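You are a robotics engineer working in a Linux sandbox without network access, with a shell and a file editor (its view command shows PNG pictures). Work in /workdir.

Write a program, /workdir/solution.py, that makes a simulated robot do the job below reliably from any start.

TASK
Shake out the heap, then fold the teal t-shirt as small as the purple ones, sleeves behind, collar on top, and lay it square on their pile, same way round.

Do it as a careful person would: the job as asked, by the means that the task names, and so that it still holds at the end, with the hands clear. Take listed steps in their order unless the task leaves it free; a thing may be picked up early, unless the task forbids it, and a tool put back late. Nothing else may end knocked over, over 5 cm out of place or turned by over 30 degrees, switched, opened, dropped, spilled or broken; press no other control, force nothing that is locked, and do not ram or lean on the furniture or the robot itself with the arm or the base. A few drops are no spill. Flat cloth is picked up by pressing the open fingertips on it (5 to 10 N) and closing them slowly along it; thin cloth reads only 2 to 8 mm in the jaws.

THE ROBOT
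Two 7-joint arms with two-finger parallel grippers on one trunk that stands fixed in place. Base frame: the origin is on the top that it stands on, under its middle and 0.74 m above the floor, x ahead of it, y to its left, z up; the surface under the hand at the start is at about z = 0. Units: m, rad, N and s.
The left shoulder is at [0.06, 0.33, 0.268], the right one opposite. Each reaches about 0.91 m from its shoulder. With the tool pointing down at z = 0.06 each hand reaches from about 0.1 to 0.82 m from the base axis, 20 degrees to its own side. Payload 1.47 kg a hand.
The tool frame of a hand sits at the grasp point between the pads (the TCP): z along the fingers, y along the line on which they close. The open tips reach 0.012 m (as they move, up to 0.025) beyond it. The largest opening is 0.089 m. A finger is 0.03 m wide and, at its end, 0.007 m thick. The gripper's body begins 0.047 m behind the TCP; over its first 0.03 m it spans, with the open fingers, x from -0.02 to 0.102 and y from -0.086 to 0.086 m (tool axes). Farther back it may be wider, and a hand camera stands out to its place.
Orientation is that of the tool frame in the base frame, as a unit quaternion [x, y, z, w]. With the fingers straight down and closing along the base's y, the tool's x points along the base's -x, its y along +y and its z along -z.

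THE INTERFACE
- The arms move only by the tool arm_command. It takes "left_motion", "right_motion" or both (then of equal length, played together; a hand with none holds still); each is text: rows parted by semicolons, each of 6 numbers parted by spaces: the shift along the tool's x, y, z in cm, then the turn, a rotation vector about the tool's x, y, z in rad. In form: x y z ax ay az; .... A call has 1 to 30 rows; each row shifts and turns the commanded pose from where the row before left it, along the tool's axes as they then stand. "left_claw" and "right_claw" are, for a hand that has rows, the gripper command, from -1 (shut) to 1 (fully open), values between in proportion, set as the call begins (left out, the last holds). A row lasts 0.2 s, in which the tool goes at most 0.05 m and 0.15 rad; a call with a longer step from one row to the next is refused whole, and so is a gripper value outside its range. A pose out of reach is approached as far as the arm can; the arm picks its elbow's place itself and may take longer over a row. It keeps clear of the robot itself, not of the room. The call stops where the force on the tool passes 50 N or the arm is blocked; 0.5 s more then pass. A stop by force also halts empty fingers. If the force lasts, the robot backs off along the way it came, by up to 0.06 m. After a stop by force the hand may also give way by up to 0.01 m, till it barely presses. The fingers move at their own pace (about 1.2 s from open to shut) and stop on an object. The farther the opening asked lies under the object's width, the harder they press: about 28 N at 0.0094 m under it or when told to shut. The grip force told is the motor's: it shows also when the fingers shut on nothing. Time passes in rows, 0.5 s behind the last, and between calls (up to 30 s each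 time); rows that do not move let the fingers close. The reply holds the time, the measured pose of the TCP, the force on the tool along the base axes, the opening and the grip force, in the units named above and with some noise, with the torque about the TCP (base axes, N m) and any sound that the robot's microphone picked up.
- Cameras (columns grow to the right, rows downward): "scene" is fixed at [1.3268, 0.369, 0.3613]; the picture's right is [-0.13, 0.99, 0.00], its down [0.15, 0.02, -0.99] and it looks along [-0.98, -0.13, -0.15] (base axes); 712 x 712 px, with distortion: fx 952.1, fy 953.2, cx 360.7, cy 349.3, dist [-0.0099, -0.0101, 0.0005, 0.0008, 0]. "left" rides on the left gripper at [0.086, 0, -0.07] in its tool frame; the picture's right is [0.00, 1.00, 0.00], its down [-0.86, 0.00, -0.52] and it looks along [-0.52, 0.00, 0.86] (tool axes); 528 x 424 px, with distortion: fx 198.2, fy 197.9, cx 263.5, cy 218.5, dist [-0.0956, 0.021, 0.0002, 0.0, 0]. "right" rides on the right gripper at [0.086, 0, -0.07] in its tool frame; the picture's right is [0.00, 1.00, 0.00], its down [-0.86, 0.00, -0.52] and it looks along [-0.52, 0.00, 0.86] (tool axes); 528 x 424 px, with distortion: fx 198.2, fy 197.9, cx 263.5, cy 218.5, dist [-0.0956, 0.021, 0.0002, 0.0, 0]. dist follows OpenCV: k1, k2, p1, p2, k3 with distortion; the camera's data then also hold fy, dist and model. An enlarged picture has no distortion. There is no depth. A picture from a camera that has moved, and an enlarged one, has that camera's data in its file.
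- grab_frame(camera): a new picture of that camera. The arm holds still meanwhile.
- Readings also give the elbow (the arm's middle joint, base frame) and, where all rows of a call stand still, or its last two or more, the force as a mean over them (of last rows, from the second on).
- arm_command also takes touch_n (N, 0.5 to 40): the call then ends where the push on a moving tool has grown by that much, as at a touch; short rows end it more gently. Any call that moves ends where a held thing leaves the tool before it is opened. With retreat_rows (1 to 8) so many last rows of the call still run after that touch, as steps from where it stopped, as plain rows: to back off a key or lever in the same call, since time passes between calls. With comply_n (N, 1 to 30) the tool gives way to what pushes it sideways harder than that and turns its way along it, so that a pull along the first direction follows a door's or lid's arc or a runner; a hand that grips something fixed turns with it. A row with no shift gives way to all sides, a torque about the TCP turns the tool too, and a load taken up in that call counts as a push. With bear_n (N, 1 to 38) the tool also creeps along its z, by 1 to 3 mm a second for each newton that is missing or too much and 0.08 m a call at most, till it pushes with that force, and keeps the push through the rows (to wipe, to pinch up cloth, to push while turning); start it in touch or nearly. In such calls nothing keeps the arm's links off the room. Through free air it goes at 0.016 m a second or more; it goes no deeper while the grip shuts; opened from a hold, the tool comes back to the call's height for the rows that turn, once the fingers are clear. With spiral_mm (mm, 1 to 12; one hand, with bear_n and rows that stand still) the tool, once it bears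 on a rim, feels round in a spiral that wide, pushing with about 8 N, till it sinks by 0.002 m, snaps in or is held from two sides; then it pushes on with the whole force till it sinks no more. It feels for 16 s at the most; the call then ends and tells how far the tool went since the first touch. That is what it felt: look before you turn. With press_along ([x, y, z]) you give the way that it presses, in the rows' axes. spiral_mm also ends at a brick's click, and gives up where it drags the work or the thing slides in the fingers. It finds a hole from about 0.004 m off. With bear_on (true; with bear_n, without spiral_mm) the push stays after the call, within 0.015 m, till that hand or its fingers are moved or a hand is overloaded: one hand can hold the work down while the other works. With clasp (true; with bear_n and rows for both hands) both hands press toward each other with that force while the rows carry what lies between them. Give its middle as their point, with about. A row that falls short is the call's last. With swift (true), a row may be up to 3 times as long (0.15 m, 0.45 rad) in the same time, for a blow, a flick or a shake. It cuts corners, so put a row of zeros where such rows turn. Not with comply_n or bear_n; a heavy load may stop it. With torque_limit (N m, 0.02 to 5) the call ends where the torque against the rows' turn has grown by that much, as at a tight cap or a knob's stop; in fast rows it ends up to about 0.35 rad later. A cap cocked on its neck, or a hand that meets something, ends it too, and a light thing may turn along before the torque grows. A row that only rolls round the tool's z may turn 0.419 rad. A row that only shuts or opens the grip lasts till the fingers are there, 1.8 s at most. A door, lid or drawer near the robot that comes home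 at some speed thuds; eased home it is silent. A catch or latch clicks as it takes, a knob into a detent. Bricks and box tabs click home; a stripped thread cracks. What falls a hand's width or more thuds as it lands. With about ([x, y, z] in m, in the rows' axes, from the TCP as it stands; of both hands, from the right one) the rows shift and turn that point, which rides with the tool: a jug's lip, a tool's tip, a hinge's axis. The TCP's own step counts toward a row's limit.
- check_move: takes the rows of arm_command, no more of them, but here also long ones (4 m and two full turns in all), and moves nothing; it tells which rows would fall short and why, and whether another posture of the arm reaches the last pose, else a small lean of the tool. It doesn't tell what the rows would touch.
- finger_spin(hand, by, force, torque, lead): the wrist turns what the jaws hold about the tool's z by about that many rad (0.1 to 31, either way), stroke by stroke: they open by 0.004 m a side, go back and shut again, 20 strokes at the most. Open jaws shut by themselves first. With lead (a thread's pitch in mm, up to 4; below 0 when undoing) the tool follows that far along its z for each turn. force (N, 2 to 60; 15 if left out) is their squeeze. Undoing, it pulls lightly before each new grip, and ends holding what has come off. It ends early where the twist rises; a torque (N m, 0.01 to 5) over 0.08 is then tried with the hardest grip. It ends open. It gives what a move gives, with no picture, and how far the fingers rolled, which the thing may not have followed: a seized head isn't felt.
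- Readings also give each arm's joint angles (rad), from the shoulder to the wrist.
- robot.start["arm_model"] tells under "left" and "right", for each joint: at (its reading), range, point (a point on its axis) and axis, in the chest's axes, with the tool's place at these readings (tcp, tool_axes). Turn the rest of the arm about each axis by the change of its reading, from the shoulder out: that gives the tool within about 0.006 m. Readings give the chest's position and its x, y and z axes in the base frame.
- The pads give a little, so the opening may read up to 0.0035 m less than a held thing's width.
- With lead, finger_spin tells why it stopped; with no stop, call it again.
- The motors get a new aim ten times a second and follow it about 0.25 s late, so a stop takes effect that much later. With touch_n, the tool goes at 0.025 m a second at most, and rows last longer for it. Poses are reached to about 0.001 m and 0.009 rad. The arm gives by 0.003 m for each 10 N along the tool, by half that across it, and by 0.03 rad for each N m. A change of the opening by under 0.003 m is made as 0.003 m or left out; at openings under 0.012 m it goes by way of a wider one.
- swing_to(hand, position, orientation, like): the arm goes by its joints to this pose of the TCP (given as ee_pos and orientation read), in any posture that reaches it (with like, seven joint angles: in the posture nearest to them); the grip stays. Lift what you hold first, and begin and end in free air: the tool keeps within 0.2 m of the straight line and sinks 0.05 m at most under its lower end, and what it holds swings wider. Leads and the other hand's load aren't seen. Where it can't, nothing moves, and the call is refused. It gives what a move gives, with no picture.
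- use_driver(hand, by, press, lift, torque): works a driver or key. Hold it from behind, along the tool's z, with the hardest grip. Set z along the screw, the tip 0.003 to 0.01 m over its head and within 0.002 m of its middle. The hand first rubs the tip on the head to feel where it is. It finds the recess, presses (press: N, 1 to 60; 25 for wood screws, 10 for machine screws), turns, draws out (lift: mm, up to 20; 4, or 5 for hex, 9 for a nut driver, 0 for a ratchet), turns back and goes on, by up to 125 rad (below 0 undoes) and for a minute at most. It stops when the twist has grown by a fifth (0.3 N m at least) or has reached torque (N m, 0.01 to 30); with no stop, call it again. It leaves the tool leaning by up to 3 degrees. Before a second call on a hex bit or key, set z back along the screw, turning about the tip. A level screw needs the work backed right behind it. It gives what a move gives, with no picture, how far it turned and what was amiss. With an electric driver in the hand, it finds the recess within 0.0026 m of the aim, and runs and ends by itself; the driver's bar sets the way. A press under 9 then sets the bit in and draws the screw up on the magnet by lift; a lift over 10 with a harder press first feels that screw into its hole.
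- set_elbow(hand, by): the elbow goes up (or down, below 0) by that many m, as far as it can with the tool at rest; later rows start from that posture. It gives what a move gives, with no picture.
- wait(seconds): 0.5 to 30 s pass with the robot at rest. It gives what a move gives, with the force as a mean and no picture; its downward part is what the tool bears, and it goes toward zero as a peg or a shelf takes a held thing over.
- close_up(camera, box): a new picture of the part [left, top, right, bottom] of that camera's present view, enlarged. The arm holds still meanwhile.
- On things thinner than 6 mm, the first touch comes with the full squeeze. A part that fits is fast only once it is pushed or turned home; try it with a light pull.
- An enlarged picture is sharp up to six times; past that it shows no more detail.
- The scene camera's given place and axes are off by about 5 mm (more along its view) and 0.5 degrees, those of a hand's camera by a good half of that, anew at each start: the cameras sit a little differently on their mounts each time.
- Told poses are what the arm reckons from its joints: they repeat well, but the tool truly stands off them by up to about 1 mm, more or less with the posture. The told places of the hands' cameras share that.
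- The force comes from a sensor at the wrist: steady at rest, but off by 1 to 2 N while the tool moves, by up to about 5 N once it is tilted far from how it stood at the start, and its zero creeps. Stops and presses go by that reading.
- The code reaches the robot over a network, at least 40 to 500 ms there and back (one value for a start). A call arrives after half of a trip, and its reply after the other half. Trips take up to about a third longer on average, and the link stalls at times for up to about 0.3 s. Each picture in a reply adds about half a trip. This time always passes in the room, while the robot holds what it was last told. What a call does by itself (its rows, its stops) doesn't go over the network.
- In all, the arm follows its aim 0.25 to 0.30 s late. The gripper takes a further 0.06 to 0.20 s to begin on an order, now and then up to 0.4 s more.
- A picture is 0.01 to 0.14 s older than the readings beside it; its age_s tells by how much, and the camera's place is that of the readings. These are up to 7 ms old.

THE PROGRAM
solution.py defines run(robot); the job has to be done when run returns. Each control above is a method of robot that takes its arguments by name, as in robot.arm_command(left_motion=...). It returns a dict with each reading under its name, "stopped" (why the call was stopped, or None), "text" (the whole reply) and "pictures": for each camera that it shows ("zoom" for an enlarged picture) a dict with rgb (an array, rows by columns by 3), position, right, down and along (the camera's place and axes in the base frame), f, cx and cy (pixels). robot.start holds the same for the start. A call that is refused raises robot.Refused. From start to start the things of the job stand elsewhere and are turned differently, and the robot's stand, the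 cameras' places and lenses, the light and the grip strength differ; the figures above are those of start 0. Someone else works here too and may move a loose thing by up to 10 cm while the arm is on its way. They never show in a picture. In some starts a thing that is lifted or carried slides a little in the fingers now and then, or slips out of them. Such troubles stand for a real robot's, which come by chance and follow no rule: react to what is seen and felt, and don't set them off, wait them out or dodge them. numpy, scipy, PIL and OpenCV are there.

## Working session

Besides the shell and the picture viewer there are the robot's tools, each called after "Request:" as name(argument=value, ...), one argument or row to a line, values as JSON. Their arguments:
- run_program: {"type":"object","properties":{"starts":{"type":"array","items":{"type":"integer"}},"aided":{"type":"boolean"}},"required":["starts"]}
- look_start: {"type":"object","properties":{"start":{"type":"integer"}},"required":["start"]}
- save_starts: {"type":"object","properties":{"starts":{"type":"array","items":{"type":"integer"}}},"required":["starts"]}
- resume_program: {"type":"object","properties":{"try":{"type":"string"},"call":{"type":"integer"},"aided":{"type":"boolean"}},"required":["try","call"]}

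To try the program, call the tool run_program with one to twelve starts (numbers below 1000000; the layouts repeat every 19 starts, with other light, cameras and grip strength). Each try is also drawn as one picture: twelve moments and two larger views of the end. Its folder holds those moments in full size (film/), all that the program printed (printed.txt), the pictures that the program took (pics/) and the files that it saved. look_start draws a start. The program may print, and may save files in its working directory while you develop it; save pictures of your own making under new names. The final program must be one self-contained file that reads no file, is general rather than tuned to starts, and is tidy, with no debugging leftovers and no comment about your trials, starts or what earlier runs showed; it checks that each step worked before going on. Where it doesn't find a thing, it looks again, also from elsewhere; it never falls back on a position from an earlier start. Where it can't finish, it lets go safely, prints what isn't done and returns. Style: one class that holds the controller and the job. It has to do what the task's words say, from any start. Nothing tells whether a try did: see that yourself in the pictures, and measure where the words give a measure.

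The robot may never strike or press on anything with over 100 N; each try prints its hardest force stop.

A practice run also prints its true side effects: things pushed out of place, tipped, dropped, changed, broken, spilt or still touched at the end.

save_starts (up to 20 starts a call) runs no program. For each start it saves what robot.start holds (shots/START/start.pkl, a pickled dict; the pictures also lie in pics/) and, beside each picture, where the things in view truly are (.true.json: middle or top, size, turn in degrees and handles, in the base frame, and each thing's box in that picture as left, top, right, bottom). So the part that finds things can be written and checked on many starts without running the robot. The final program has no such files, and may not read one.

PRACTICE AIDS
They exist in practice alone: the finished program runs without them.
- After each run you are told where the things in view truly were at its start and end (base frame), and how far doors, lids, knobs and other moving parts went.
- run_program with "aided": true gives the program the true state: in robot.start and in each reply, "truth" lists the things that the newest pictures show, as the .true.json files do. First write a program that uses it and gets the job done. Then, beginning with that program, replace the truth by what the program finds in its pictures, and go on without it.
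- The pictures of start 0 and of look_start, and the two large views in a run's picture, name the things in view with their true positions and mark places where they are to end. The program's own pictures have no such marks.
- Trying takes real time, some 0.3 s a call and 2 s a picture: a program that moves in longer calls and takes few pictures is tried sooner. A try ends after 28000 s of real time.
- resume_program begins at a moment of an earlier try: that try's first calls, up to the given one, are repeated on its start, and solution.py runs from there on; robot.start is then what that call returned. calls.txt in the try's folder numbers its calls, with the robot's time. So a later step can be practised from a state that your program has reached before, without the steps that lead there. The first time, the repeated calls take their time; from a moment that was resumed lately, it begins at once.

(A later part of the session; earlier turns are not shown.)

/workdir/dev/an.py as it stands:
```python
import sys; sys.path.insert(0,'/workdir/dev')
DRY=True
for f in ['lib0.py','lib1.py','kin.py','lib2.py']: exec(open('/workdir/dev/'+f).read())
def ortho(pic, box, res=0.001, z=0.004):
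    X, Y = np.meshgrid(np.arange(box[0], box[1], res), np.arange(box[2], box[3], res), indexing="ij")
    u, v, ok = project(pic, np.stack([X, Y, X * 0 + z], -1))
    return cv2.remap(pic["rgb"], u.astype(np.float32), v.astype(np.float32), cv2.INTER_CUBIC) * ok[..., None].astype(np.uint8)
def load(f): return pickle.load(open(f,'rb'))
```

```bash
cd /workdir && cat w/d_job.py; cat w/mk.sh w/tail.py w/x1.py w/x3.py w/lg.sh
```

```text
    # ---------------------------------------------------------------- opening the heap

    def trail(self, hand):
        """Lifts the shirt that one hand holds, shakes it and trails it over the table, so that it lies at length."""
        way = (((0.4 + 0.62j, 0.56, 40), (0.38 + 0.78j, 0.52, 50), (0.37 + 0.57j, 0.22, 30), (0.36 + 0.39j, 0.08, 10),
                (0.35 + 0.3j, 0.04, 0)),
               ((0.42 + 0.3j, 0.56, 50), (0.36 + 0.42j, 0.4, 60), (0.35 + 0.3j, 0.08, 60)))[hand]
        top, *down = ({hand: Pose(xy, z, deg(yaw))} for xy, z, yaw in way)
        start = self.pose(hand)
        self.move({hand: start._replace(z=np.clip(start.z + 0.12, 0.15, 0.5))}, top, pace=0.075)
        self.shake()
        self.move(*down, pace=0.06)
        self.last, self.dragged_to = "drag", self.pose(hand).xy
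        self.release({hand: -0.025j})

    def drag(self, grip):
        self.pinch({MAIN: (self.pinch_pose(MAIN, *grip), grip.inward)})
        self.trail(MAIN)

    def take_off_pile(self):
        """Lifts the shirt straight off the pile and lays it on the table."""
        points = self.look_on_pile().points
        xy = points[np.argmin(abs(points - self.pile.middle))]
        pose = self.pinch_pose(AID, xy, 1j)._replace(z=PILE_Z + TOUCH_Z + 0.025)
        self.pinch({AID: (pose, 1j)})
        self.move({AID: pose._replace(z=0.45)})
        self.trail(AID)

    def spread(self, grips, span, end, angle, tuck=0j):
        """Lifts the shirt with both hands, shakes it out and lays it down while the hands come in.

        The helping hand ends at end, with the main hand span away in the direction angle.
        """
        up = np.pi / 2
        line = up + wrap(np.angle(grips[MAIN].xy - grips[AID].xy) - up)
        twist = {h: 0.6 * wrap(line + np.pi * (h == MAIN) - np.angle(grip.inward)) for h, grip in grips.items()}
        spin = {h: (line - angle - twist[h]) / 2 - deg(30) * (h == AID) for h in grips}
        self.pinch({h: (self.pinch_pose(h, *grip, spin[h]), grip.inward) for h, grip in grips.items()})
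        start = {h: self.pose(h) for h in grips}
        gap = abs(start[MAIN].xy - start[AID].xy)

        def both(xy, z, direction, width=span):
            places = {AID: xy, MAIN: xy + width * cis(direction)}
            yaws = {h: start[h].yaw + twist[h] + direction - line for h in places}
            yaws[AID] = np.clip(yaws[AID], deg(-70), deg(105))
            yaws[MAIN] = np.clip(yaws[MAIN], deg(-95), deg(165))
            return {h: Pose(places[h], z, yaws[h], self.shy(h, places[h])) for h in places}

        hang = 0.48 + 0.3j - 0.5j * span
        self.move({h: Pose(pose.xy + 0.04 * (pose.xy.real < 0.4), 0.12, pose.yaw) for h, pose in start.items()},
                  both((start[AID].xy + hang) / 2 + 0.05, 0.3, (line + up) / 2, min(gap, span)),
                  both(hang, 0.52, up), pace=0.075)
        self.shake()
        far = 0.645 + 0.25j
        self.move(both(0.64 + 0.22j, 0.38, up), both(far, 0.11, up), pace=0.075)
        bend = end + 0.26 * cis(angle - up)
        self.move(*(both((1 - k) ** 2 * far + 2 * k * (1 - k) * bend + k * k * end, 0.036 + 0.074 * (1 - k) ** 3,
                         up + (angle - up) * min(k / 0.75, 1)) for k in (0.25, 0.5, 0.75, 1)))
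        if tuck:
            self.arc(self.pose(MAIN).xy + tuck)
        self.release({AID: -0.02 * cis(angle), MAIN: 0.025 * unit(tuck or cis(angle))})

    @staticmethod
    def shy(hand, xy):
        """The lean that keeps a low hand's wrist away from the main arm's shoulder."""
        to_base = BASE[MAIN] - xy
        return unit(to_base) * np.clip(((0.33, 0.25)[hand] - abs(to_base)) / WRIST, 0, 0.5)

    def can_take(self, aid, main):
        """Whether the two hands can pinch these places together."""
        return (aid is not None and main is not None
                and abs(aid.xy - BASE[AID]) < FAR and abs(aid.xy - BASE[MAIN]) > 0.2
                and all(self.inside(g.xy) > 0.012 and self.beside_board(g.xy) > 0.02 for g in (aid, main))
                and abs(main.xy - BASE[MAIN]) > 0.26 and abs(main.xy - aid.xy) > 0.2
                and main.xy.imag > aid.xy.imag - 0.12)

    def spread_by_side(self, plan, fit, side):
        """Spreads the shirt by a sleeve and the hem corner below it, if both lie free."""
        tip, corner = (self.free_corner(plan, fit, on_side(point, side)) for point in (TIP, HEM))
        if tip is None or self.covered(fit, on_side(HEM, side)):
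            return False
        for height in (0.02, 0.045, 0.07):
            point = on_side(HEM + height, side)
            flat = along(point - MIDDLE, fit.normal) < fit.offset - 0.045
            hem = self.edge_grip(plan, fit, point, 1j * side) if flat else corner
            if self.can_take(tip, hem):
                self.last = "side"
                self.spread({AID: tip, MAIN: hem}, abs(TIP - HEM - height) - 0.005, 0.17 + 0.255j, deg(112))
                return True
        return False

    def spread_by_ends(self, near, far, span, kind):
        """Spreads the shirt by two opposite corners, if the hands can take them."""
        if not self.can_take(near, far):
            return False
        self.last = kind
        self.spread({AID: near, MAIN: far}, span, 0.3 + 0.3j, deg(117))
        return True

    def open_further(self):
        """One step from a heap toward a shirt that lies open; tells whether it is there."""
        plan = self.look()
        last, self.last = self.last, None
        clear = plan._replace(points=plan.points[(abs(plan.points - BASE[MAIN]) > 0.25)
                                                 & (self.beside_board(plan.points) > 0.04)
                                                 & (self.inside(plan.points) > 0.005)])
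        if self.beside_board(plan.points.mean()) < 0 or len(clear.points) < 100:
            self.take_off_pile()
            return False
        if last == "drag":
            far = self.far_end(plan, self.dragged_to)
            near = self.far_end(plan, far.xy)
            length = abs(far.xy - near.xy)
            if length < 0.4 or not self.spread_by_ends(near, far, min(length - 0.01, 0.48), "ends"):
                self.drag(far)
            return False
        fit = self.fit_creased(plan)
        if last and fit.score > 0.85:
            if any(self.spread_by_side(plan, fit, side) for side in (1, -1)):
                return True
            tips = [self.free_corner(plan, fit, on_side(TIP, side)) for side in (1, -1)]
            if last != "sleeves" and any(self.spread_by_ends(*tips[::k], 0.46, "sleeves") for k in (1, -1)):
                return False
            tips = [tip for tip in tips if tip and abs(tip.xy - BASE[MAIN]) > 0.27]
            if tips:
                self.drag(min(tips, key=lambda tip: tip.xy.imag))
                return False
        self.drag(self.far_end(clear, plan.points.mean()))
        return False

    # ---------------------------------------------------------------- folding

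    def smooth(self, widths, tolerance):
        """Draws the far hem corner out to where it belongs; the hem lies as wide as something between widths.

        Returns a plan, and how the pattern lies round the collar and round that corner.
        """
        usual, width = cis(deg(-57)), np.mean(widths)
        for pulls in range(4):
            plan = self.look()
            top = Fit(plan.points.mean() - usual * (MIDDLE + 0.6 * (2 * HEM - 1j * width)), usual)
            top = self.fit_outline(plan, top, FAR_TOP)
            foot, grip = (self.corner(plan, top.origin + top.axis * point, top.axis * cis(deg(angle)), 0.15)
                          for point, angle in ((HEM - 1j * width, 225), (HEM, 135)))
            if top.score < 0.8 or abs(np.angle(top.axis / usual)) > deg(18) or not (foot and grip):
                break
            width = np.clip(abs(grip.xy - foot.xy), *widths)
            axis = unit((top.origin + top.axis * np.conj(NECK) - foot.xy) / (np.conj(NECK) - HEM + 1j * width))
            place, outward = foot.xy + 1j * width * axis, axis * cis(deg(135))
            hem = self.fit_outline(plan, Fit(grip.xy - axis * HEM, axis), FAR_FOOT)
            if abs(grip.xy - place) < tolerance + 0.01 * pulls and hem.score > 0.8:
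                return plan, top, hem
            if pulls == 3 or abs(place - BASE[MAIN]) > 0.6:
                break
            self.pinch({MAIN: (self.pinch_pose(MAIN, *grip), grip.inward)})
            start = self.pose(MAIN)
            end = start._replace(xy=place - 0.008 * outward + 0.2 * (place - grip.xy), z=0.036,
                                 yaw=start.yaw + np.angle(-outward / grip.inward))
            self.move({MAIN: start._replace(z=0.06)}, {MAIN: end._replace(z=0.06)}, {MAIN: end}, pace=0.03)
            self.release({MAIN: 0.02 * outward})
        raise RuntimeError("the shirt does not lie flat")

    def near_edge(self, plan, fit, height):
        """Where the shirt's near edge is, across the pattern, at this height over the hem."""
        return along(self.border(plan, fit.origin + fit.axis * height, -1j * fit.axis) - fit.origin, 1j * fit.axis)

    def fold_first_side(self):
        """Lifts the shirt by the line of a side fold, so that this side hangs down behind it.

        The shirt comes down turned over, with the fold toward the robot; this is repeated till it lies on its face.
        """
        plan, top, hem = self.smooth((0.316, 0.316), 0.06)
        face_up = self.shows_print(plan) > 150
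        for _ in range(5):
            grips = {AID: self.edge_grip(plan, top, SHOULDER, 1), MAIN: self.edge_grip(plan, hem, HEM + 0.02, 1j)}
            if not self.can_take(grips[AID], grips[MAIN]):
                break
            if face_up:
                self.spread(grips, 0.36, 0.32 + 0.315j, deg(140), 0.1 * cis(deg(44)))
            else:
                self.spread(grips, 0.36, 0.26 + 0.28j, deg(118))
            face_up = not face_up
            plan, top, hem = self.smooth((0.225, 0.29), 0.06 if face_up else 0.02)
            near = self.near_edge(plan, top, 0.36), self.near_edge(plan, hem, 0.05)
            if not face_up and max(abs(y + WIDTH / 2) for y in near) < 0.025:
                return plan, top, hem
        raise RuntimeError("the first side is not folded straight")

    def arc(self, end, twist=0.0):
        """Carries the held edge over to end, low enough not to pull on the cloth that stays."""
        start = self.pose(MAIN)
        turns = np.linspace(0, np.pi, 9)[1:]
        self.move(*({MAIN: Pose(start.xy + k * (end - start.xy), start.z + k * (0.036 - start.z) + rise,
                                start.yaw + k * twist)} for k, rise in
                    zip((1 - np.cos(turns)) / 2, (0.4 * abs(end - start.xy) + 0.01) * np.sin(turns))))

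    def fold_second_side(self, plan, top, hem):
        """Folds the far side in, first the sleeve and then the hem; returns how the strip lies."""
        near = self.near_edge(plan, top, 0.36), self.near_edge(plan, hem, 0.05)
        foot = hem.origin + hem.axis * 1j * near[1]
        axis = unit(top.origin + top.axis * complex(0.36, near[0]) - foot)
        strip = Fit(foot + 0.5j * WIDTH * axis, axis)
        cuff = np.linspace(TIP, CUFF, 11)[2:-1]
        cuff = cuff[min(np.count_nonzero(self.inside(top.origin + top.axis * cuff) < 0.015), len(cuff) - 1)]
        for fit, point, outward in ((top, cuff, -1j * unit(CUFF - TIP)), (hem, HEM + 0.02, 1j)):
            grip = self.edge_grip(plan, fit, point, outward)
            self.pinch({MAIN: (self.pinch_pose(MAIN, *grip, deg(-20)), grip.inward)})
            held = (fit.origin + fit.axis * (point - outward * PINCH / 2) - strip.origin) / axis
            self.arc(strip.origin + axis * (np.conj(held) + 1j * (WIDTH + 0.026)), np.angle(-np.conj(outward) / outward))
            self.release({MAIN: 0.025 * axis * np.conj(outward)})
            plan = self.look()
        strip = self.fit_outline(plan, strip, OUTLINE.real + 1j * np.clip(OUTLINE.imag, -WIDTH / 2, WIDTH / 2))
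        if strip.score < 0.7:
            raise RuntimeError("the sides are not folded in")
        return plan, strip

    def take_end(self, plan, middle, axis, half):
        """Pinches the end of the folded shirt that axis points to, with both hands side by side.

        Returns the point of the middle line between the hands, and a maker of poses that carry this point.
        """
        spots = {}
        for h, side in ((AID, -1), (MAIN, 1)):
            xy = self.border(plan, middle + 1j * side * half * axis, axis) - 0.004 * axis
            yaw = self.heading(h, xy) + wrap(np.angle(1j * axis) - self.heading(h, xy))
            lean = deg(APART[h]) * 1j * axis
            radial = self.within_reach(h, Pose(xy, TOUCH_Z, yaw, lean)).lean - lean
            spots[h] = Pose(xy, TOUCH_Z, yaw, lean + 1.3 * abs(radial) * 1j * axis), -axis
        self.pinch(spots, 0.044, 0.5)
        start = {h: self.pose(h) for h in spots}
        here = middle + axis * np.mean([along(pose.xy - middle, axis) for pose in start.values()])

        def both(xy, z, direction=axis, lean=0.0):
            places = {h: xy + (pose.xy - here) * direction / axis for h, pose in start.items()}
            return {h: Pose(place, z, min(start[h].yaw + np.angle(direction / axis), self.heading(h, place) + deg(160)),
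                            direction * (lean + deg(APART[h]) * 1j)) for h, place in places.items()}

        return here, both

    def fold_in_half(self, plan, strip):
        """Takes both shoulders, draws the strip into reach, short of the board, and lays the collar on the hem."""
        axis = strip.axis
        hems = strip.origin + axis * np.arange(0.04, 0.35, 0.005)
        reach = abs(hems - axis * (0.02 + 0.075j) - BASE[AID])
        room = ((self.inside(hems + axis * (MIDDLE + 0.5j * WIDTH)) > 0.015)
                & (np.minimum(*(self.beside_board(hems + axis * (MIDDLE + 0.025 + y)) for y in (-0.08j, 0.08j))) > 0.02))
        hem = hems[np.argmax((reach < 0.7) | ((reach < FAR - 0.01) & ~room))]
        here, both = self.take_end(plan, strip.origin + axis * 0.3, axis, 0.075)
        length = along(here - strip.origin, axis)
        end = NECK.real - length - 0.03
        self.move(both(here + 0.02 * axis, 0.07), both(hem + (length - 0.02) * axis, 0.11))
        self.move(*(both(hem + forward * axis, z) for forward, z in
                    ((0.29, 0.18), (0.18, 0.19), (0.09, 0.15), (end + 0.02, 0.09), (end, 0.045))))
        self.release({h: -0.03 * axis for h in (AID, MAIN)})

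    def lay_on_pile(self, toward_crease):
        """Takes the folded shirt by its crease and draws it onto the pile."""
        self.find_pile()
        pile, way = self.pile[:2]
        plan = self.look()
        packet = self.packet(plan, self.is_teal)
        axis = toward_crease * cis(wrap(np.angle(packet.way / toward_crease), np.pi / 2))
        if abs(packet.size - self.pile.size) > 0.06 or not packet.picture:
            raise RuntimeError("the shirt is not folded to size")
        here, both = self.take_end(plan, packet.middle, axis, 0.07)
        self.move(both(here - 0.02 * axis, 0.1), both(here - 0.08 * axis, 0.22),
                  both(here - 0.1 * axis, 0.33), both(pile + 0.02 * way, 0.34, way, -0.15))
        self.move(both(pile - 0.1 * way, 0.32, way, -0.3), both(pile - 0.1 * way, 0.26, way, -0.3))
        self.move(*(both(pile + forward * way, PILE_Z + z, way, lean) for forward, z, lean in
                    ((-0.04, 0.17, -0.3), (0.02, 0.115, -0.3), (0.07, 0.07, -0.3), (0.108, 0.04, -0.4))))
        self.release({h: 0.025 * way for h in (AID, MAIN)})

    def flaws(self):
        """By how much the shirt on the pile misses its edges and its size, sticks out, and has its print aside."""
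        plan = self.look_on_pile()
        local, half = (plan.points - self.pile.middle) / self.pile.way, self.pile.size / 2
        ends = [along(local, way) for way in (1, -1, 1j, -1j)]
        over = np.array([end.max() for end in ends]) - [half.real, half.real, half.imag, half.imag]
        out = [end.max() - np.sort(end)[-400] for end in ends]
        packet = self.packet(plan, self.is_teal)
        picture = (packet.middle + packet.way * packet.picture - self.pile.middle) / self.pile.way - self.pile.picture
        return over, over[::2] + over[1::2], np.array(out), picture

    # ---------------------------------------------------------------- the job

    def recover(self):
        """Frees both hands; cloth that hangs from one of them is first laid down on the table."""
        hanging = [h for h in sorted(self.holding) if self.read(h, "width") > EMPTY and self.pose(h).z > 0.05]
        self.holding, self.last = set(hanging[:1]), None
        for hand in {AID, MAIN} - self.holding:
            with suppress(RuntimeError, self.robot.Refused):
                self.release({hand: 0j})
                if hanging:
                    self.swing(hand, PARK[hand])
        for hand in hanging[:1]:
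            try:
                self.trail(hand)
            except (RuntimeError, self.robot.Refused):
                with suppress(RuntimeError, self.robot.Refused):
                    self.release({hand: 0j})

    def step(self):
        """Does the next thing that the shirt needs; tells whether the job is done."""
        if self.pile is None:
            self.find_pile()
        if not self.open_further():
            return False
        plan, strip = self.fold_second_side(*self.fold_first_side())
        self.fold_in_half(plan, strip)
        self.lay_on_pile(strip.axis)
        self.flaws()
        return True

    def run(self):
        while self.reply["time"] < PATIENCE:
            try:
                if self.step():
                    break
            except (RuntimeError, self.robot.Refused):
                self.recover()


def run(robot):
    ShirtFolder(robot).run()
#!/bin/bash
# ./mk.sh [exp.py]  -> dev build ; ./mk.sh final -> clean build
cd /workdir/w
cat a_head.py b_move.py c_see.py d_job.py > core.py
if [ "$1" = final ]; then cp core.py ../solution.py; else
cat core.py tail.py $1 > ../solution.py
cat >> ../solution.py <<'EOT'
def run(robot):
    try:
        f = ShirtFolder(Spy(robot)); main(f)
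    except Exception:
        if DRY: raise
        log(traceback.format_exc())
EOT
fi
python3 -m py_compile ../solution.py && date


# ======================= dev tail
import pickle, time, traceback, builtins, os
np.set_printoptions(precision=3, suppress=True, linewidth=170)
DRY = globals().get("DRY", False)
_log = None if DRY else open("log.txt", "a")
def log(*a): builtins.print(*a, file=_log, flush=True)
def fmt(x):
    if isinstance(x, Plan): return "plan"
    if isinstance(x, Grip): return "G(%s in%.0f)" % (fmt(x.xy), np.degrees(np.angle(x.inward)))
    if isinstance(x, Fit): return "Fit(O=%s th=%.0f n=%.0f off=%.3f sc=%.3f)" % (fmt(x.origin), np.degrees(np.angle(x.axis)), np.degrees(np.angle(x.normal)), x.offset, x.score)
    if isinstance(x, Pose): return "(%.3f,%.3f,%.3f y%.0f l%.0f@%.0f)" % (x.xy.real, x.xy.imag, x.z, np.degrees(x.yaw), np.degrees(abs(x.lean)), np.degrees(np.angle(x.lean)))
    if isinstance(x, complex): return "(%.3f,%.3f)" % (x.real, x.imag)
    if isinstance(x, float): return "%.3f" % x
    if isinstance(x, dict): return "{" + " ".join("%s:%s" % (k, fmt(v)) for k, v in x.items()) + "}"
    if isinstance(x, (list, tuple)): return "[" + " ".join(fmt(v) for v in x) + "]"
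    if isinstance(x, np.ndarray) and x.size > 8: return "arr%s" % (x.shape,)
    return str(x)
class Spy:
    def __init__(s, robot): s.r = robot; s.start = robot.start; s.Refused = robot.Refused; s.n = 0; s.t0 = time.time(); s.last = robot.start; s.k = 0
    def __getattr__(s, name):
        def f(**a):
            try: r = getattr(s.r, name)(**a)
            except s.Refused as e: log("  REFUSED", name, str(e)[:300]); raise
            s.n += 1
            if "left_ee_pos" in r: s.last = r
            hs = [h for h in ("left", "right") if h + "_motion" in a or a.get("hand") == h]
            for h in hs:
                log("  #%d t=%.1f/%.0f %s %s p=%s F=%s w=%.4f e=%s q=%s" % (s.n, r["time"], time.time() - s.t0, name[:3], h[0], np.array(r[h + "_ee_pos"]), np.round(r[h + "_contact_force"], 1), r[h + "_width"], np.round(r[h + "_elbow"], 2), np.round(r[h + "_joint angles"], 1)))
            if r.get("stopped"): log("  STOPPED", r["stopped"])
            if name in ("close_up", "grab_frame"):
                pic = next(iter(r["pictures"].values())); s.k += 1
                if not DRY: pickle.dump(dict(pic=pic, truth=r.get("truth"), n=s.n, cam=a["camera"], read={k: v for k, v in s.last.items() if k not in ("pictures", "text")}), open("v_%02d.pkl" % s.k, "wb"))
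                t = [o for o in r.get("truth") or [] if "teal" in o["name"]]
                log("  #%d PIC v_%02d %s" % (s.n, s.k, a["camera"]), {k: t[0][k] for k in ("own_corners", "neck", "top_z", "lies_open")} if t else "")
            return r
        return f
def trace(name, ret=False):
    f = getattr(ShirtFolder, name)
    def g(self, *a, **k):
        if not ret: log(">", name, fmt(list(a)), fmt(k) if k else "")
        try: r = f(self, *a, **k)
        except (RuntimeError, self.robot.Refused) as e: log("! %s failed: %s" % (name, str(e)[:200])); raise
        if ret: log("=", name, fmt(r))
        return r
    setattr(ShirtFolder, name, g)
for _n in "smooth drag trail spread fold_first_side fold_second_side fold_in_half lay_on_pile take_off_pile recover pinch".split():
    if hasattr(ShirtFolder, _n): trace(_n)
for _n in "fit_creased fit_outline packet flaws near_edge shows_print".split(): trace(_n, True)
def main(f): f.run()

FLAGS = set()
def FLAG(n): return n in FLAGS
def main(f):
    f.run()
    f.robot.close_up(camera="scene", box=[0, 380, 360, 640])
def main(f):
    plan, top, hem = f.smooth(-HEM.imag, 0.06)
    grips = {AID: f.edge_grip(plan, top, SHOULDER, 1), MAIN: f.edge_grip(plan, hem, HEM + 0.02, 1j)}
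    f.spread(grips, 0.36, 0.32 + 0.315j, deg(140), 0.1 * cis(deg(44)))
    plan, top, hem = f.smooth(-WIDTH / 2, 0.02)
    plan, strip = f.fold_second_side(plan, top, hem)
    f.fold_in_half(plan, strip)
    f.lay_on_pile(strip.axis)
    f.swing(MAIN, PARK[MAIN])
    f.look_from(AID, 0.33+0.03j, 0.34, f.is_teal, 0.07)
    f.robot.close_up(camera="scene", box=[0, 380, 360, 640])
#!/bin/bash
# compact summary of a run's logs: lg.sh RUN [starts...]
r=$1; shift; ds=""; if [ $# = 0 ]; then ds=$(ls -d runs/${r}_start* | sort -V); else for k in "$@"; do ds="$ds runs/${r}_start$k"; done; fi
for d in $ds; do echo -n "=== ${d#runs/}: "; python3 - $d/log.txt <<'P'
import sys,re
o=[];ex=9;t=0;rt=0
for l in open(sys.argv[1]):
    m=re.search(r' t=([\d.]+)/(\d+).* e=\[ *(-?[\d.]+)',l)
    if m: t=m[1]; rt=m[2]; ex=min(ex,float(m[3])); continue
    m=re.match(r'  #(\d+) PIC v_(\d+)',l)
    if m: o.append('| v%s#%s'%(m[2],m[1])); continue
    m=re.match(r'= fit_(creased|outline) .*th=(\S+) .*sc=(\S+?)\)',l)
    if m:
        if m[1]=='outline' or float(m[3])>0.8: o.append('%s(%s %.2f)'%(m[1][0],m[2],float(m[3])))
        continue
    m=re.match(r'= (shows_print|near_edge) (\S+)',l)
    if m: o.append({'s':'p','n':'n'}[m[1][0]]+m[2][:6]); continue
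    m=re.match(r'> (\w+)',l)
    if m:
        n={'spread_by_side':'side?','spread_by_shoulder':'sh?','spread':'SPREAD','drag':'DRAG','pinch':'','trail':'','smooth':'sm'}.get(m[1],m[1].upper())
        if n: o.append(n)
        continue
    if l.startswith('!'):
        x='!'+l.split(':',1)[1].strip()[:70]
        if x not in o[-1:]: o.append(x)
    elif l.startswith(('FLAGS','*')) or 'Error' in l: o.append(l.strip()[:150])
    elif 'REFUSED' in l: o.append('REF')
print('t=%s/%s elbow %.2f'%(t,rt,ex),' '.join(o))
P
done
```

```bash
cd /workdir && w/lg.sh 022; cat dev/off.py; cat dev/om.py | head -60; cat w/fake.py; ls runs | tail -30
```

```text
=== 022_start1: t=611.2/3925 elbow -0.11 | v01#3 | v02#6 DRAG | v03#18 SPREAD !the fingers did not catch the cloth RECOVER | v04#44 DRAG | v05#56 SPREAD | v06#73 c(-13 0.91) SPREAD | v07#90 c(-156 0.94) SPREAD FOLD_FIRST_SIDE sm | v08#107 o(-63 0.98) o(-53 1.00) p1183 SPREAD sm | v09#125 o(-58 0.98) o(-46 1.00) n-0.096 n-0.064 FOLD_SECOND_SIDE n-0.096 n-0.064 | v10#135 | v11#145 o(-54 0.95) FOLD_IN_HALF LAY_ON_PILE REF REF !it found no way there; nothing moved RECOVER | v12#165 DRAG !stopped in row 11 (left hand): the held thing left the tool; the comma RECOVER | v13#177 DRAG | v14#189 SPREAD | v15#206 c(-98 0.94) SPREAD FOLD_FIRST_SIDE sm | v16#223 o(-60 0.98) o(-75 0.80) | v17#233 o(-40 0.98) o(-51 0.80) | v18#243 o(-24 0.98) !the shirt does not lie flat RECOVER | v19#250 c(-23 0.95) DRAG | v20#262 SPREAD | v21#279 c(63 0.93) DRAG | v22#291 SPREAD | v23#308 c(-154 0.96) SPREAD FOLD_FIRST_SIDE sm | v24#325 o(-86 0.83) !the shirt does not lie flat RECOVER | v25#330
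=== 022_start2: t=609.7/3957 elbow -0.11 | v01#3 | v02#6 DRAG | v03#18 SPREAD | v04#35 c(-13 0.93) SPREAD | v05#52 c(-160 0.96) SPREAD FOLD_FIRST_SIDE sm | v06#69 o(-87 0.78) !the shirt does not lie flat RECOVER | v07#76 c(-62 0.94) DRAG | v08#88 SPREAD | v09#105 c(-6 0.86) SPREAD FOLD_FIRST_SIDE sm | v10#122 o(-110 0.63) !the shirt does not lie flat RECOVER | v11#129 c(-170 0.90) DRAG | v12#141 SPREAD | v13#158 c(68 0.93) DRAG | v14#170 SPREAD | v15#187 c(-156 0.95) SPREAD FOLD_FIRST_SIDE sm | v16#204 o(-60 0.95) o(-61 0.87) p983 SPREAD sm | v17#222 o(-64 0.93) o(-47 1.00) n-0.085 n-0.067 FOLD_SECOND_SIDE n-0.085 n-0.067 | v18#232 | v19#242 o(-57 0.71) FOLD_IN_HALF LAY_ON_PILE REF REF !it found no way there; nothing moved RECOVER | v20#262 DRAG | v21#274 SPREAD | v22#288
=== 022_start4: t=626.0/3932 elbow -0.11 | v01#3 | v02#6 DRAG | v03#18 SPREAD | v04#35 c(-18 0.89) SPREAD | v05#52 c(-151 0.95) SPREAD FOLD_FIRST_SIDE sm | v06#69 o(-60 0.98) o(-71 0.80) | v07#79 o(-55 0.98) o(-56 1.00) p807 !the first side is not folded straight RECOVER | v08#86 c(-52 0.95) DRAG | v09#98 SPREAD | v10#115 c(-148 0.95) SPREAD FOLD_FIRST_SIDE sm | v11#132 o(-60 0.98) o(-67 0.87) | v12#142 o(-72 0.58) !the shirt does not lie flat RECOVER | v13#149 c(-37 0.95) DRAG | v14#161 SPREAD | v15#178 c(-153 0.94) SPREAD FOLD_FIRST_SIDE sm | v16#195 o(-58 0.98) o(-61 0.93) p913 SPREAD sm | v17#213 o(-57 0.95) o(-47 1.00) n-0.106 n-0.066 FOLD_SECOND_SIDE n-0.106 n-0.066 | v18#223 | v19#233 o(-54 0.60) !the sides are not folded in RECOVER | v20#240 c(-46 0.81) DRAG | v21#252 SPREAD !stopped in row 14 (left hand): the held thing left the tool; the comma RECOVER | v22#271 c(62 0.93) DRAG | v23#283 SPREAD | v24#302
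=== 022_start5: t=694.6/4296 elbow -0.12 | v01#3 | v02#6 DRAG | v03#18 DRAG | v04#30 SPREAD | v05#47 c(-23 0.92) SPREAD !stopped in row 10 (right hand): the force on the tool passed its limit RECOVER | v06#66 SPREAD | v07#83 c(-157 0.94) SPREAD FOLD_FIRST_SIDE sm | v08#100 o(-58 0.98) o(-49 1.00) p1057 SPREAD sm | v09#118 o(-55 0.95) o(-47 1.00) | v10#128 o(-57 0.95) o(-50 0.93) n-0.095 n-0.067 FOLD_SECOND_SIDE n-0.095 n-0.067 | v11#138 | v12#148 o(-58 0.97) FOLD_IN_HALF LAY_ON_PILE REF REF !it found no way there; nothing moved RECOVER | v13#168 DRAG | v14#185 DRAG | v15#197 SPREAD | v16#214 c(66 0.89) DRAG | v17#226 SPREAD | v18#243 c(-147 0.95) SPREAD FOLD_FIRST_SIDE sm | v19#260 o(-61 0.98) o(-50 1.00) p1082 SPREAD sm | v20#278 o(-59 1.00) o(-48 1.00) n-0.087 n-0.065 FOLD_SECOND_SIDE n-0.087 n-0.065 | v21#288 | v22#298 o(-55 0.90) FOLD_IN_HALF LAY_ON_PILE REF REF !it found no way there; nothing moved RECOVER | v23#315
=== 022_start6: t=618.0/3992 elbow -0.11 | v01#3 | v02#6 DRAG | v03#18 SPREAD | v04#35 c(-152 0.95) SPREAD FOLD_FIRST_SIDE sm | v05#57 o(-60 0.95) o(-64 0.93) | v06#72 o(-46 0.98) o(-44 0.93) p827 !the first side is not folded straight RECOVER | v07#79 c(-43 0.93) DRAG | v08#91 SPREAD | v09#108 c(-1 0.96) SPREAD FOLD_FIRST_SIDE sm | v10#125 o(-59 0.98) o(-46 1.00) p0 SPREAD sm | v11#142 o(-77 0.98) !the shirt does not lie flat RECOVER | v12#149 c(-74 0.95) DRAG | v13#161 SPREAD | v14#178 c(67 0.93) DRAG | v15#190 SPREAD | v16#207 c(-153 0.96) SPREAD FOLD_FIRST_SIDE sm | v17#224 o(-64 0.95) o(-52 1.00) p1021 SPREAD sm | v18#242 o(-52 0.98) o(-43 1.00) n-0.110 n-0.071 FOLD_SECOND_SIDE n-0.110 n-0.071 | v19#252 | v20#262 o(-53 0.93) FOLD_IN_HALF !stopped in row 1 (left hand): the arm was blocked (arm near the other  RECOVER | v21#281 DRAG | v22#293 DRAG | v23#305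 SPREAD | v24#319
=== 022_start8: t=617.0/3997 elbow -0.10 | v01#3 | v02#6 DRAG | v03#18 SPREAD | v04#35 c(-145 0.95) SPREAD FOLD_FIRST_SIDE sm | v05#52 o(-63 0.98) o(-52 1.00) p930 SPREAD sm | v06#70 o(-58 0.95) o(-44 1.00) n-0.092 n-0.063 FOLD_SECOND_SIDE n-0.092 n-0.063 | v07#80 | v08#90 o(-53 0.99) FOLD_IN_HALF LAY_ON_PILE REF REF !it found no way there; nothing moved RECOVER | v09#110 DRAG | v10#122 DRAG | v11#134 SPREAD | v12#151 c(-23 0.93) SPREAD FOLD_FIRST_SIDE sm | v13#168 o(-67 0.58) !the shirt does not lie flat RECOVER | v14#175 c(-70 0.84) DRAG | v15#187 SPREAD | v16#204 c(69 0.91) DRAG | v17#216 SPREAD | v18#233 c(-154 0.96) SPREAD FOLD_FIRST_SIDE sm | v19#250 o(-64 0.95) o(-56 1.00) p942 SPREAD sm | v20#268 o(-56 0.98) o(-48 1.00) n-0.091 n-0.067 FOLD_SECOND_SIDE n-0.091 n-0.067 | v21#278 | v22#288 o(-56 0.97) FOLD_IN_HALF LAY_ON_PILE REF REF !it found no way there; nothing moved RECOVER | v23#305
=== 022_start9: t=604.3/3888 elbow -0.09 | v01#3 | v02#6 DRAG | v03#18 DRAG | v04#30 SPREAD | v05#47 c(-108 0.93) SPREAD FOLD_FIRST_SIDE sm | v06#64 o(-62 1.00) o(-55 1.00) p0 SPREAD sm | v07#81 o(-77 0.98) !the shirt does not lie flat RECOVER | v08#88 c(-70 0.92) DRAG | v09#100 SPREAD | v10#127 c(145 0.93) DRAG | v11#139 SPREAD | v12#156 c(64 0.94) DRAG | v13#168 SPREAD | v14#185 c(-147 0.97) SPREAD FOLD_FIRST_SIDE sm | v15#202 o(-64 0.95) o(-59 1.00) p0 SPREAD sm | v16#219 o(-86 0.98) !the shirt does not lie flat RECOVER | v17#226 c(-81 0.94) DRAG | v18#238 SPREAD | v19#255 c(-148 0.92) SPREAD FOLD_FIRST_SIDE sm | v20#272 o(-66 0.98) o(-56 1.00) p0 SPREAD sm | v21#289 o(-76 0.98) !the shirt does not lie flat RECOVER | v22#294
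=== 022_start12: t=612.4/3925 elbow -0.13 | v01#3 | v02#6 DRAG | v03#18 SPREAD | v04#35 c(-159 0.93) SPREAD FOLD_FIRST_SIDE sm | v05#52 o(-86 0.81) !the shirt does not lie flat RECOVER | v06#59 c(-63 0.94) DRAG | v07#71 SPREAD | v08#93 c(-151 0.96) SPREAD FOLD_FIRST_SIDE sm | v09#110 o(-64 0.98) o(-62 0.93) p1097 SPREAD sm | v10#128 o(-58 0.98) o(-55 1.00) | v11#148 o(-53 0.98) o(-49 1.00) n-0.103 n-0.084 FOLD_SECOND_SIDE n-0.103 n-0.084 | v12#158 | v13#168 o(-52 0.74) FOLD_IN_HALF LAY_ON_PILE REF REF !it found no way there; nothing moved RECOVER | v14#188 DRAG | v15#210 DRAG | v16#227 SPREAD | v17#244 DRAG | v18#256 SPREAD | v19#273 c(70 0.91) DRAG | v20#285 SPREAD | v21#299
=== 022_start14: t=622.2/4056 elbow -0.08 | v01#3 | v02#6 DRAG !the fingers did not catch the cloth RECOVER | v03#28 DRAG | v04#40 SPREAD | v05#57 c(-16 0.86) SPREAD | v06#79 c(-135 0.90) SPREAD FOLD_FIRST_SIDE sm | v07#96 o(-56 0.98) o(-55 1.00) p1125 SPREAD sm | v08#119 o(-51 0.95) o(-46 1.00) | v09#129 o(-44 0.98) o(-37 1.00) n-0.122 n-0.074 !the first side is not folded straight RECOVER | v10#136 c(-38 0.85) DRAG !the fingers did not catch the cloth RECOVER | v11#158 c(-39 0.84) DRAG | v12#175 SPREAD | v13#192 c(-153 0.94) SPREAD FOLD_FIRST_SIDE sm | v14#209 o(-63 0.95) o(-54 1.00) p1088 SPREAD !stopped in row 10 (left hand): the held thing left the tool; the comma RECOVER | v15#229 DRAG | v16#241 SPREAD | v17#263 c(57 0.87) DRAG | v18#275 SPREAD | v19#297 c(-155 0.94) SPREAD FOLD_FIRST_SIDE sm | v20#314 o(-62 0.98) o(-64 1.00) | v21#329 o(-53 0.98) o(-55 0.93) p0 !the first side is not folded straight RECOVER | v22#334
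=== 022_start15: t=633.7/4013 elbow -0.06 | v01#3 | v02#6 DRAG | v03#18 DRAG | v04#30 SPREAD | v05#47 c(-28 0.89) SPREAD !stopped in row 10 (left hand): the held thing left the tool; the comma RECOVER | v06#67 DRAG | v07#79 DRAG | v08#91 SPREAD | v09#108 c(-153 0.95) SPREAD FOLD_FIRST_SIDE sm | v10#125 o(-60 0.95) o(-62 0.93) | v11#135 o(-47 0.98) o(-51 0.93) | v12#145 o(-37 0.98) !the shirt does not lie flat RECOVER | v13#152 c(-32 0.95) DRAG | v14#164 SPREAD | v15#181 c(58 0.94) DRAG | v16#193 SPREAD | v17#210 c(-153 0.96) SPREAD FOLD_FIRST_SIDE sm | v18#227 o(-63 0.95) o(-71 0.80) | v19#237 o(-50 0.98) o(-54 0.93) | v20#247 o(-37 0.98) !the shirt does not lie flat RECOVER | v21#254 c(-33 0.95) DRAG !stopped in row 13 (left hand): the held thing left the tool; the comma RECOVER | v22#271 c(-11 0.83) DRAG | v23#283 SPREAD | v24#300 c(-157 0.94) SPREAD FOLD_FIRST_SIDE sm | v25#317 o(-61 0.98) o(-67 0.87) | v26#327 o(-49 0.98) o(-51 1.00) p802 !the first side is not folded straight RECOVER | v27#332
=== 022_start16: t=627.7/4104 elbow -0.11 | v01#3 | v02#5 | v03#8 DRAG | v04#20 SPREAD | v05#47 c(-9 0.90) SPREAD FOLD_FIRST_SIDE sm | v06#64 o(-36 0.76) !the shirt does not lie flat RECOVER | v07#71 c(108 0.81) DRAG | v08#83 SPREAD | v09#105 c(147 0.94) DRAG | v10#117 SPREAD | v11#134 c(-14 0.88) SPREAD | v12#151 c(-137 0.88) SPREAD FOLD_FIRST_SIDE sm | v13#168 o(-57 0.98) o(-51 1.00) p1164 SPREAD sm | v14#186 o(-56 0.95) o(-43 1.00) n-0.110 n-0.067 FOLD_SECOND_SIDE n-0.110 n-0.067 | v15#196 | v16#206 o(-54 0.93) FOLD_IN_HALF LAY_ON_PILE REF REF !it found no way there; nothing moved RECOVER | v17#226 DRAG | v18#248 DRAG | v19#260 SPREAD !stopped in row 1 (left hand): the held thing left the tool; the comman RECOVER | v20#281 DRAG | v21#291
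=== 022_start18: t=640.8/4084 elbow -0.13 | v01#3 | v02#6 DRAG | v03#18 SPREAD | v04#35 c(-162 0.93) SPREAD FOLD_FIRST_SIDE sm | v05#52 o(-85 0.76) !the shirt does not lie flat RECOVER | v06#59 c(-64 0.91) DRAG | v07#71 SPREAD | v08#93 c(-4 0.89) SPREAD FOLD_FIRST_SIDE sm | v09#110 o(-58 0.90) o(-55 1.00) p982 SPREAD sm | v10#133 o(-57 0.95) o(-43 1.00) n-0.107 n-0.069 FOLD_SECOND_SIDE n-0.107 n-0.069 | v11#143 | v12#153 o(-55 0.97) FOLD_IN_HALF LAY_ON_PILE REF REF !it found no way there; nothing moved RECOVER | v13#178 DRAG !the fingers did not catch the cloth RECOVER | v14#200 DRAG | v15#212 DRAG | v16#224 SPREAD | v17#241 c(65 0.89) DRAG | v18#253 SPREAD | v19#270 c(-153 0.95) SPREAD FOLD_FIRST_SIDE sm | v20#287 o(-63 0.93) o(-65 0.87) | v21#302 o(-49 0.98) o(-53 0.93) | v22#312 o(-36 0.98) !the shirt does not lie flat RECOVER | v23#317
import pickle, glob, re, sys, types
exec(open('/workdir/w/core.py').read())
np.set_printoptions(precision=3, suppress=True, linewidth=170)
F = ShirtFolder(types.SimpleNamespace(start={}))
def ld(f): return pickle.load(open(f,'rb'))
def teal_truth(d): return [o for o in d['truth'] or [] if 'teal' in o['name']][0]
def after(run, key, nth=1):
    """pictures that come nth after a log line that starts with key"""
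    for d in sorted(glob.glob('/workdir/runs/%s_start*' % run), key=lambda s:int(s.split('start')[1])):
        c=None
        for l in open(d+'/log.txt'):
            if re.match(key,l): c=0
            m=re.search(r'PIC (v_\d+)',l)
            if m and c is not None:
                c+=1
                if c==nth: yield d+'/'+m[1]+'.pkl'; c=None
def nm(f): return f.split('runs/')[1].replace('start','s').replace('.pkl','')
exec(open('/workdir/dev/an.py').read())
import argparse
from mont import mont
a=argparse.ArgumentParser(); a.add_argument('f',nargs='+'); a.add_argument('-c',type=int,default=3); a.add_argument('-w',type=int,default=560); a.add_argument('-b',type=float,nargs=4,default=[0.0,0.6,0.2,0.8]); a.add_argument('-z',type=float,default=0.006)
a=a.parse_args(); ims=[]
for f in a.f:
    d=load(f); res=(a.b[3]-a.b[2])/a.w; im=ortho(d['pic'],a.b,res,a.z); m=teal(im)>0
    g=np.median(im[m][:,1]) if m.any() else 100
    o=np.clip((im[:,:,::-1].astype(float)*130/g-110)*1.5+110,0,255).astype(np.uint8).copy()
    for x in np.arange(np.ceil(a.b[0]*10)/10,a.b[1],0.1):
        for y in np.arange(np.ceil(a.b[2]*10)/10,a.b[3],0.1): cv2.drawMarker(o,(int((y-a.b[2])/res),int((x-a.b[0])/res)),(255,255,255),cv2.MARKER_CROSS,5)
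    cv2.putText(o,f.replace('runs/','').replace('start','s').replace('.pkl',''),(3,13),0,0.45,(0,255,255),1); ims.append(o)
mont(ims,'/workdir/tmp/a.jpg',a.c,ims[0].shape[1],ims[0].shape[0])
# kinematic dry run: python3 w/fake.py START pkl pkl ...   (pictures handed out in order)
import sys, pickle, numpy as np, os
from scipy.spatial.transform import Rotation as Rot
exec(open('/workdir/dev/kin.py').read())
class Refused(Exception): pass
class Out(BaseException): pass
class Fake:
    Refused = Refused
    def __init__(s, start, pics):
        s.start = pickle.load(open('/workdir/shots/%d/start.pkl' % start, 'rb')); s.pics = pics
        s.k = {h: Kin(s.start, h) for h in ('left', 'right')}
        s.st = dict(s.start, stopped=None); s.q = {h: np.array(s.start['arm_model'][h]['at']) for h in s.k}
    def put(s, h):
        tp, tR, pts, _ = s.k[h].fk(s.q[h])
        s.st[h + '_ee_pos'] = list(tp); s.st[h + '_orientation'] = list(Rot.from_matrix(tR).as_quat()); s.st[h + '_joint angles'] = list(s.q[h]); s.st[h + '_elbow'] = list(pts[3])
    def arm_command(s, **a):
        n = 0
        for h in s.k:
            if h + '_motion' not in a: continue
            p, R, _, _ = s.k[h].fk(s.q[h]); ex = 9; worst = 0; dqm = 0
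            rows = a[h + '_motion'].split(';'); n = len(rows); assert n <= 30
            for r in rows:
                v = np.array(r.split(), float); m = 3 if a.get('swift') else 1
                assert np.linalg.norm(v[:3]) <= 5 * m + 1e-3, v
                assert np.linalg.norm(v[3:]) <= 0.15 * m + 1e-4, v
                p = p + R @ v[:3] / 100; R = R @ Rot.from_rotvec(v[3:]).as_matrix()
                q, e = s.k[h].ik(s.q[h], p, R); dqm = max(dqm, abs(q - s.q[h]).max()); s.q[h] = q; worst = max(worst, e)
                pts = s.k[h].fk(q)[2]; ex = min(ex, pts[2][0], pts[3][0])
            s.put(h)
            if h + '_claw' in a: s.st[h + '_width'] = max(0.003, (a[h + '_claw'] + 1) / 2 * 0.089)
            if ex < -0.12 or worst > 0.003 or dqm > 0.6: print('      !!!! [%s rows %d minelbowx %.2f err %.3f dq %.2f]' % (h, n, ex, worst, dqm))
        s.st['time'] += 0.2 * n + 0.65
        return dict(s.st)
    def swing_to(s, hand, position, orientation, like=None):
        q, e = s.k[hand].ik(like, np.array(position), Rot.from_quat(orientation).as_matrix(), 100); s.q[hand] = q; s.put(hand); s.st['time'] += 2
        if e > 0.003: print('      !!!! swing err', e)
        return dict(s.st)
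    def close_up(s, camera, box):
        if not s.pics: raise Out()
        return dict(s.st, pictures={'zoom': pickle.load(open('/workdir/' + s.pics.pop(0), 'rb'))['pic']})
    def grab_frame(s, camera): return dict(s.st, pictures={camera: s.start['pictures'][camera]})
    def wait(s, seconds): return dict(s.st)
if __name__ == '__main__':
    os.makedirs('/tmp/dry', exist_ok=True); os.chdir('/tmp/dry')
    G = {'DRY': True}; exec(open('/workdir/solution.py').read(), G)
    try: G['run'](Fake(int(sys.argv[1]), sys.argv[2:]))
    except Out: print('out of pictures')
018_start5
018_start6
018_start8
018_start9
019_start0
019_start1
019_start10
019_start11
019_start13
019_start2
019_start3
019_start4
019_start5
019_start6
019_start8
019_start9
020_start11
021_start11
022_start1
022_start12
022_start14
022_start15
022_start16
022_start18
022_start2
022_start4
022_start5
022_start6
022_start8
022_start9
```

```bash
cd /workdir && python3 dev/om.py runs/022_start1/v_0{7,8,9}.pkl runs/022_start1/v_1{0,1,2}.pkl runs/022_start2/v_1{5,6,7,8,9}.pkl runs/022_start2/v_20.pkl runs/022_start9/v_0{5,6,7}.pkl runs/022_start15/v_{09,10,11}.pkl -c 6 -w 320 -b 0.0 0.62 0.15 0.87
```

```text
(no output)
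```

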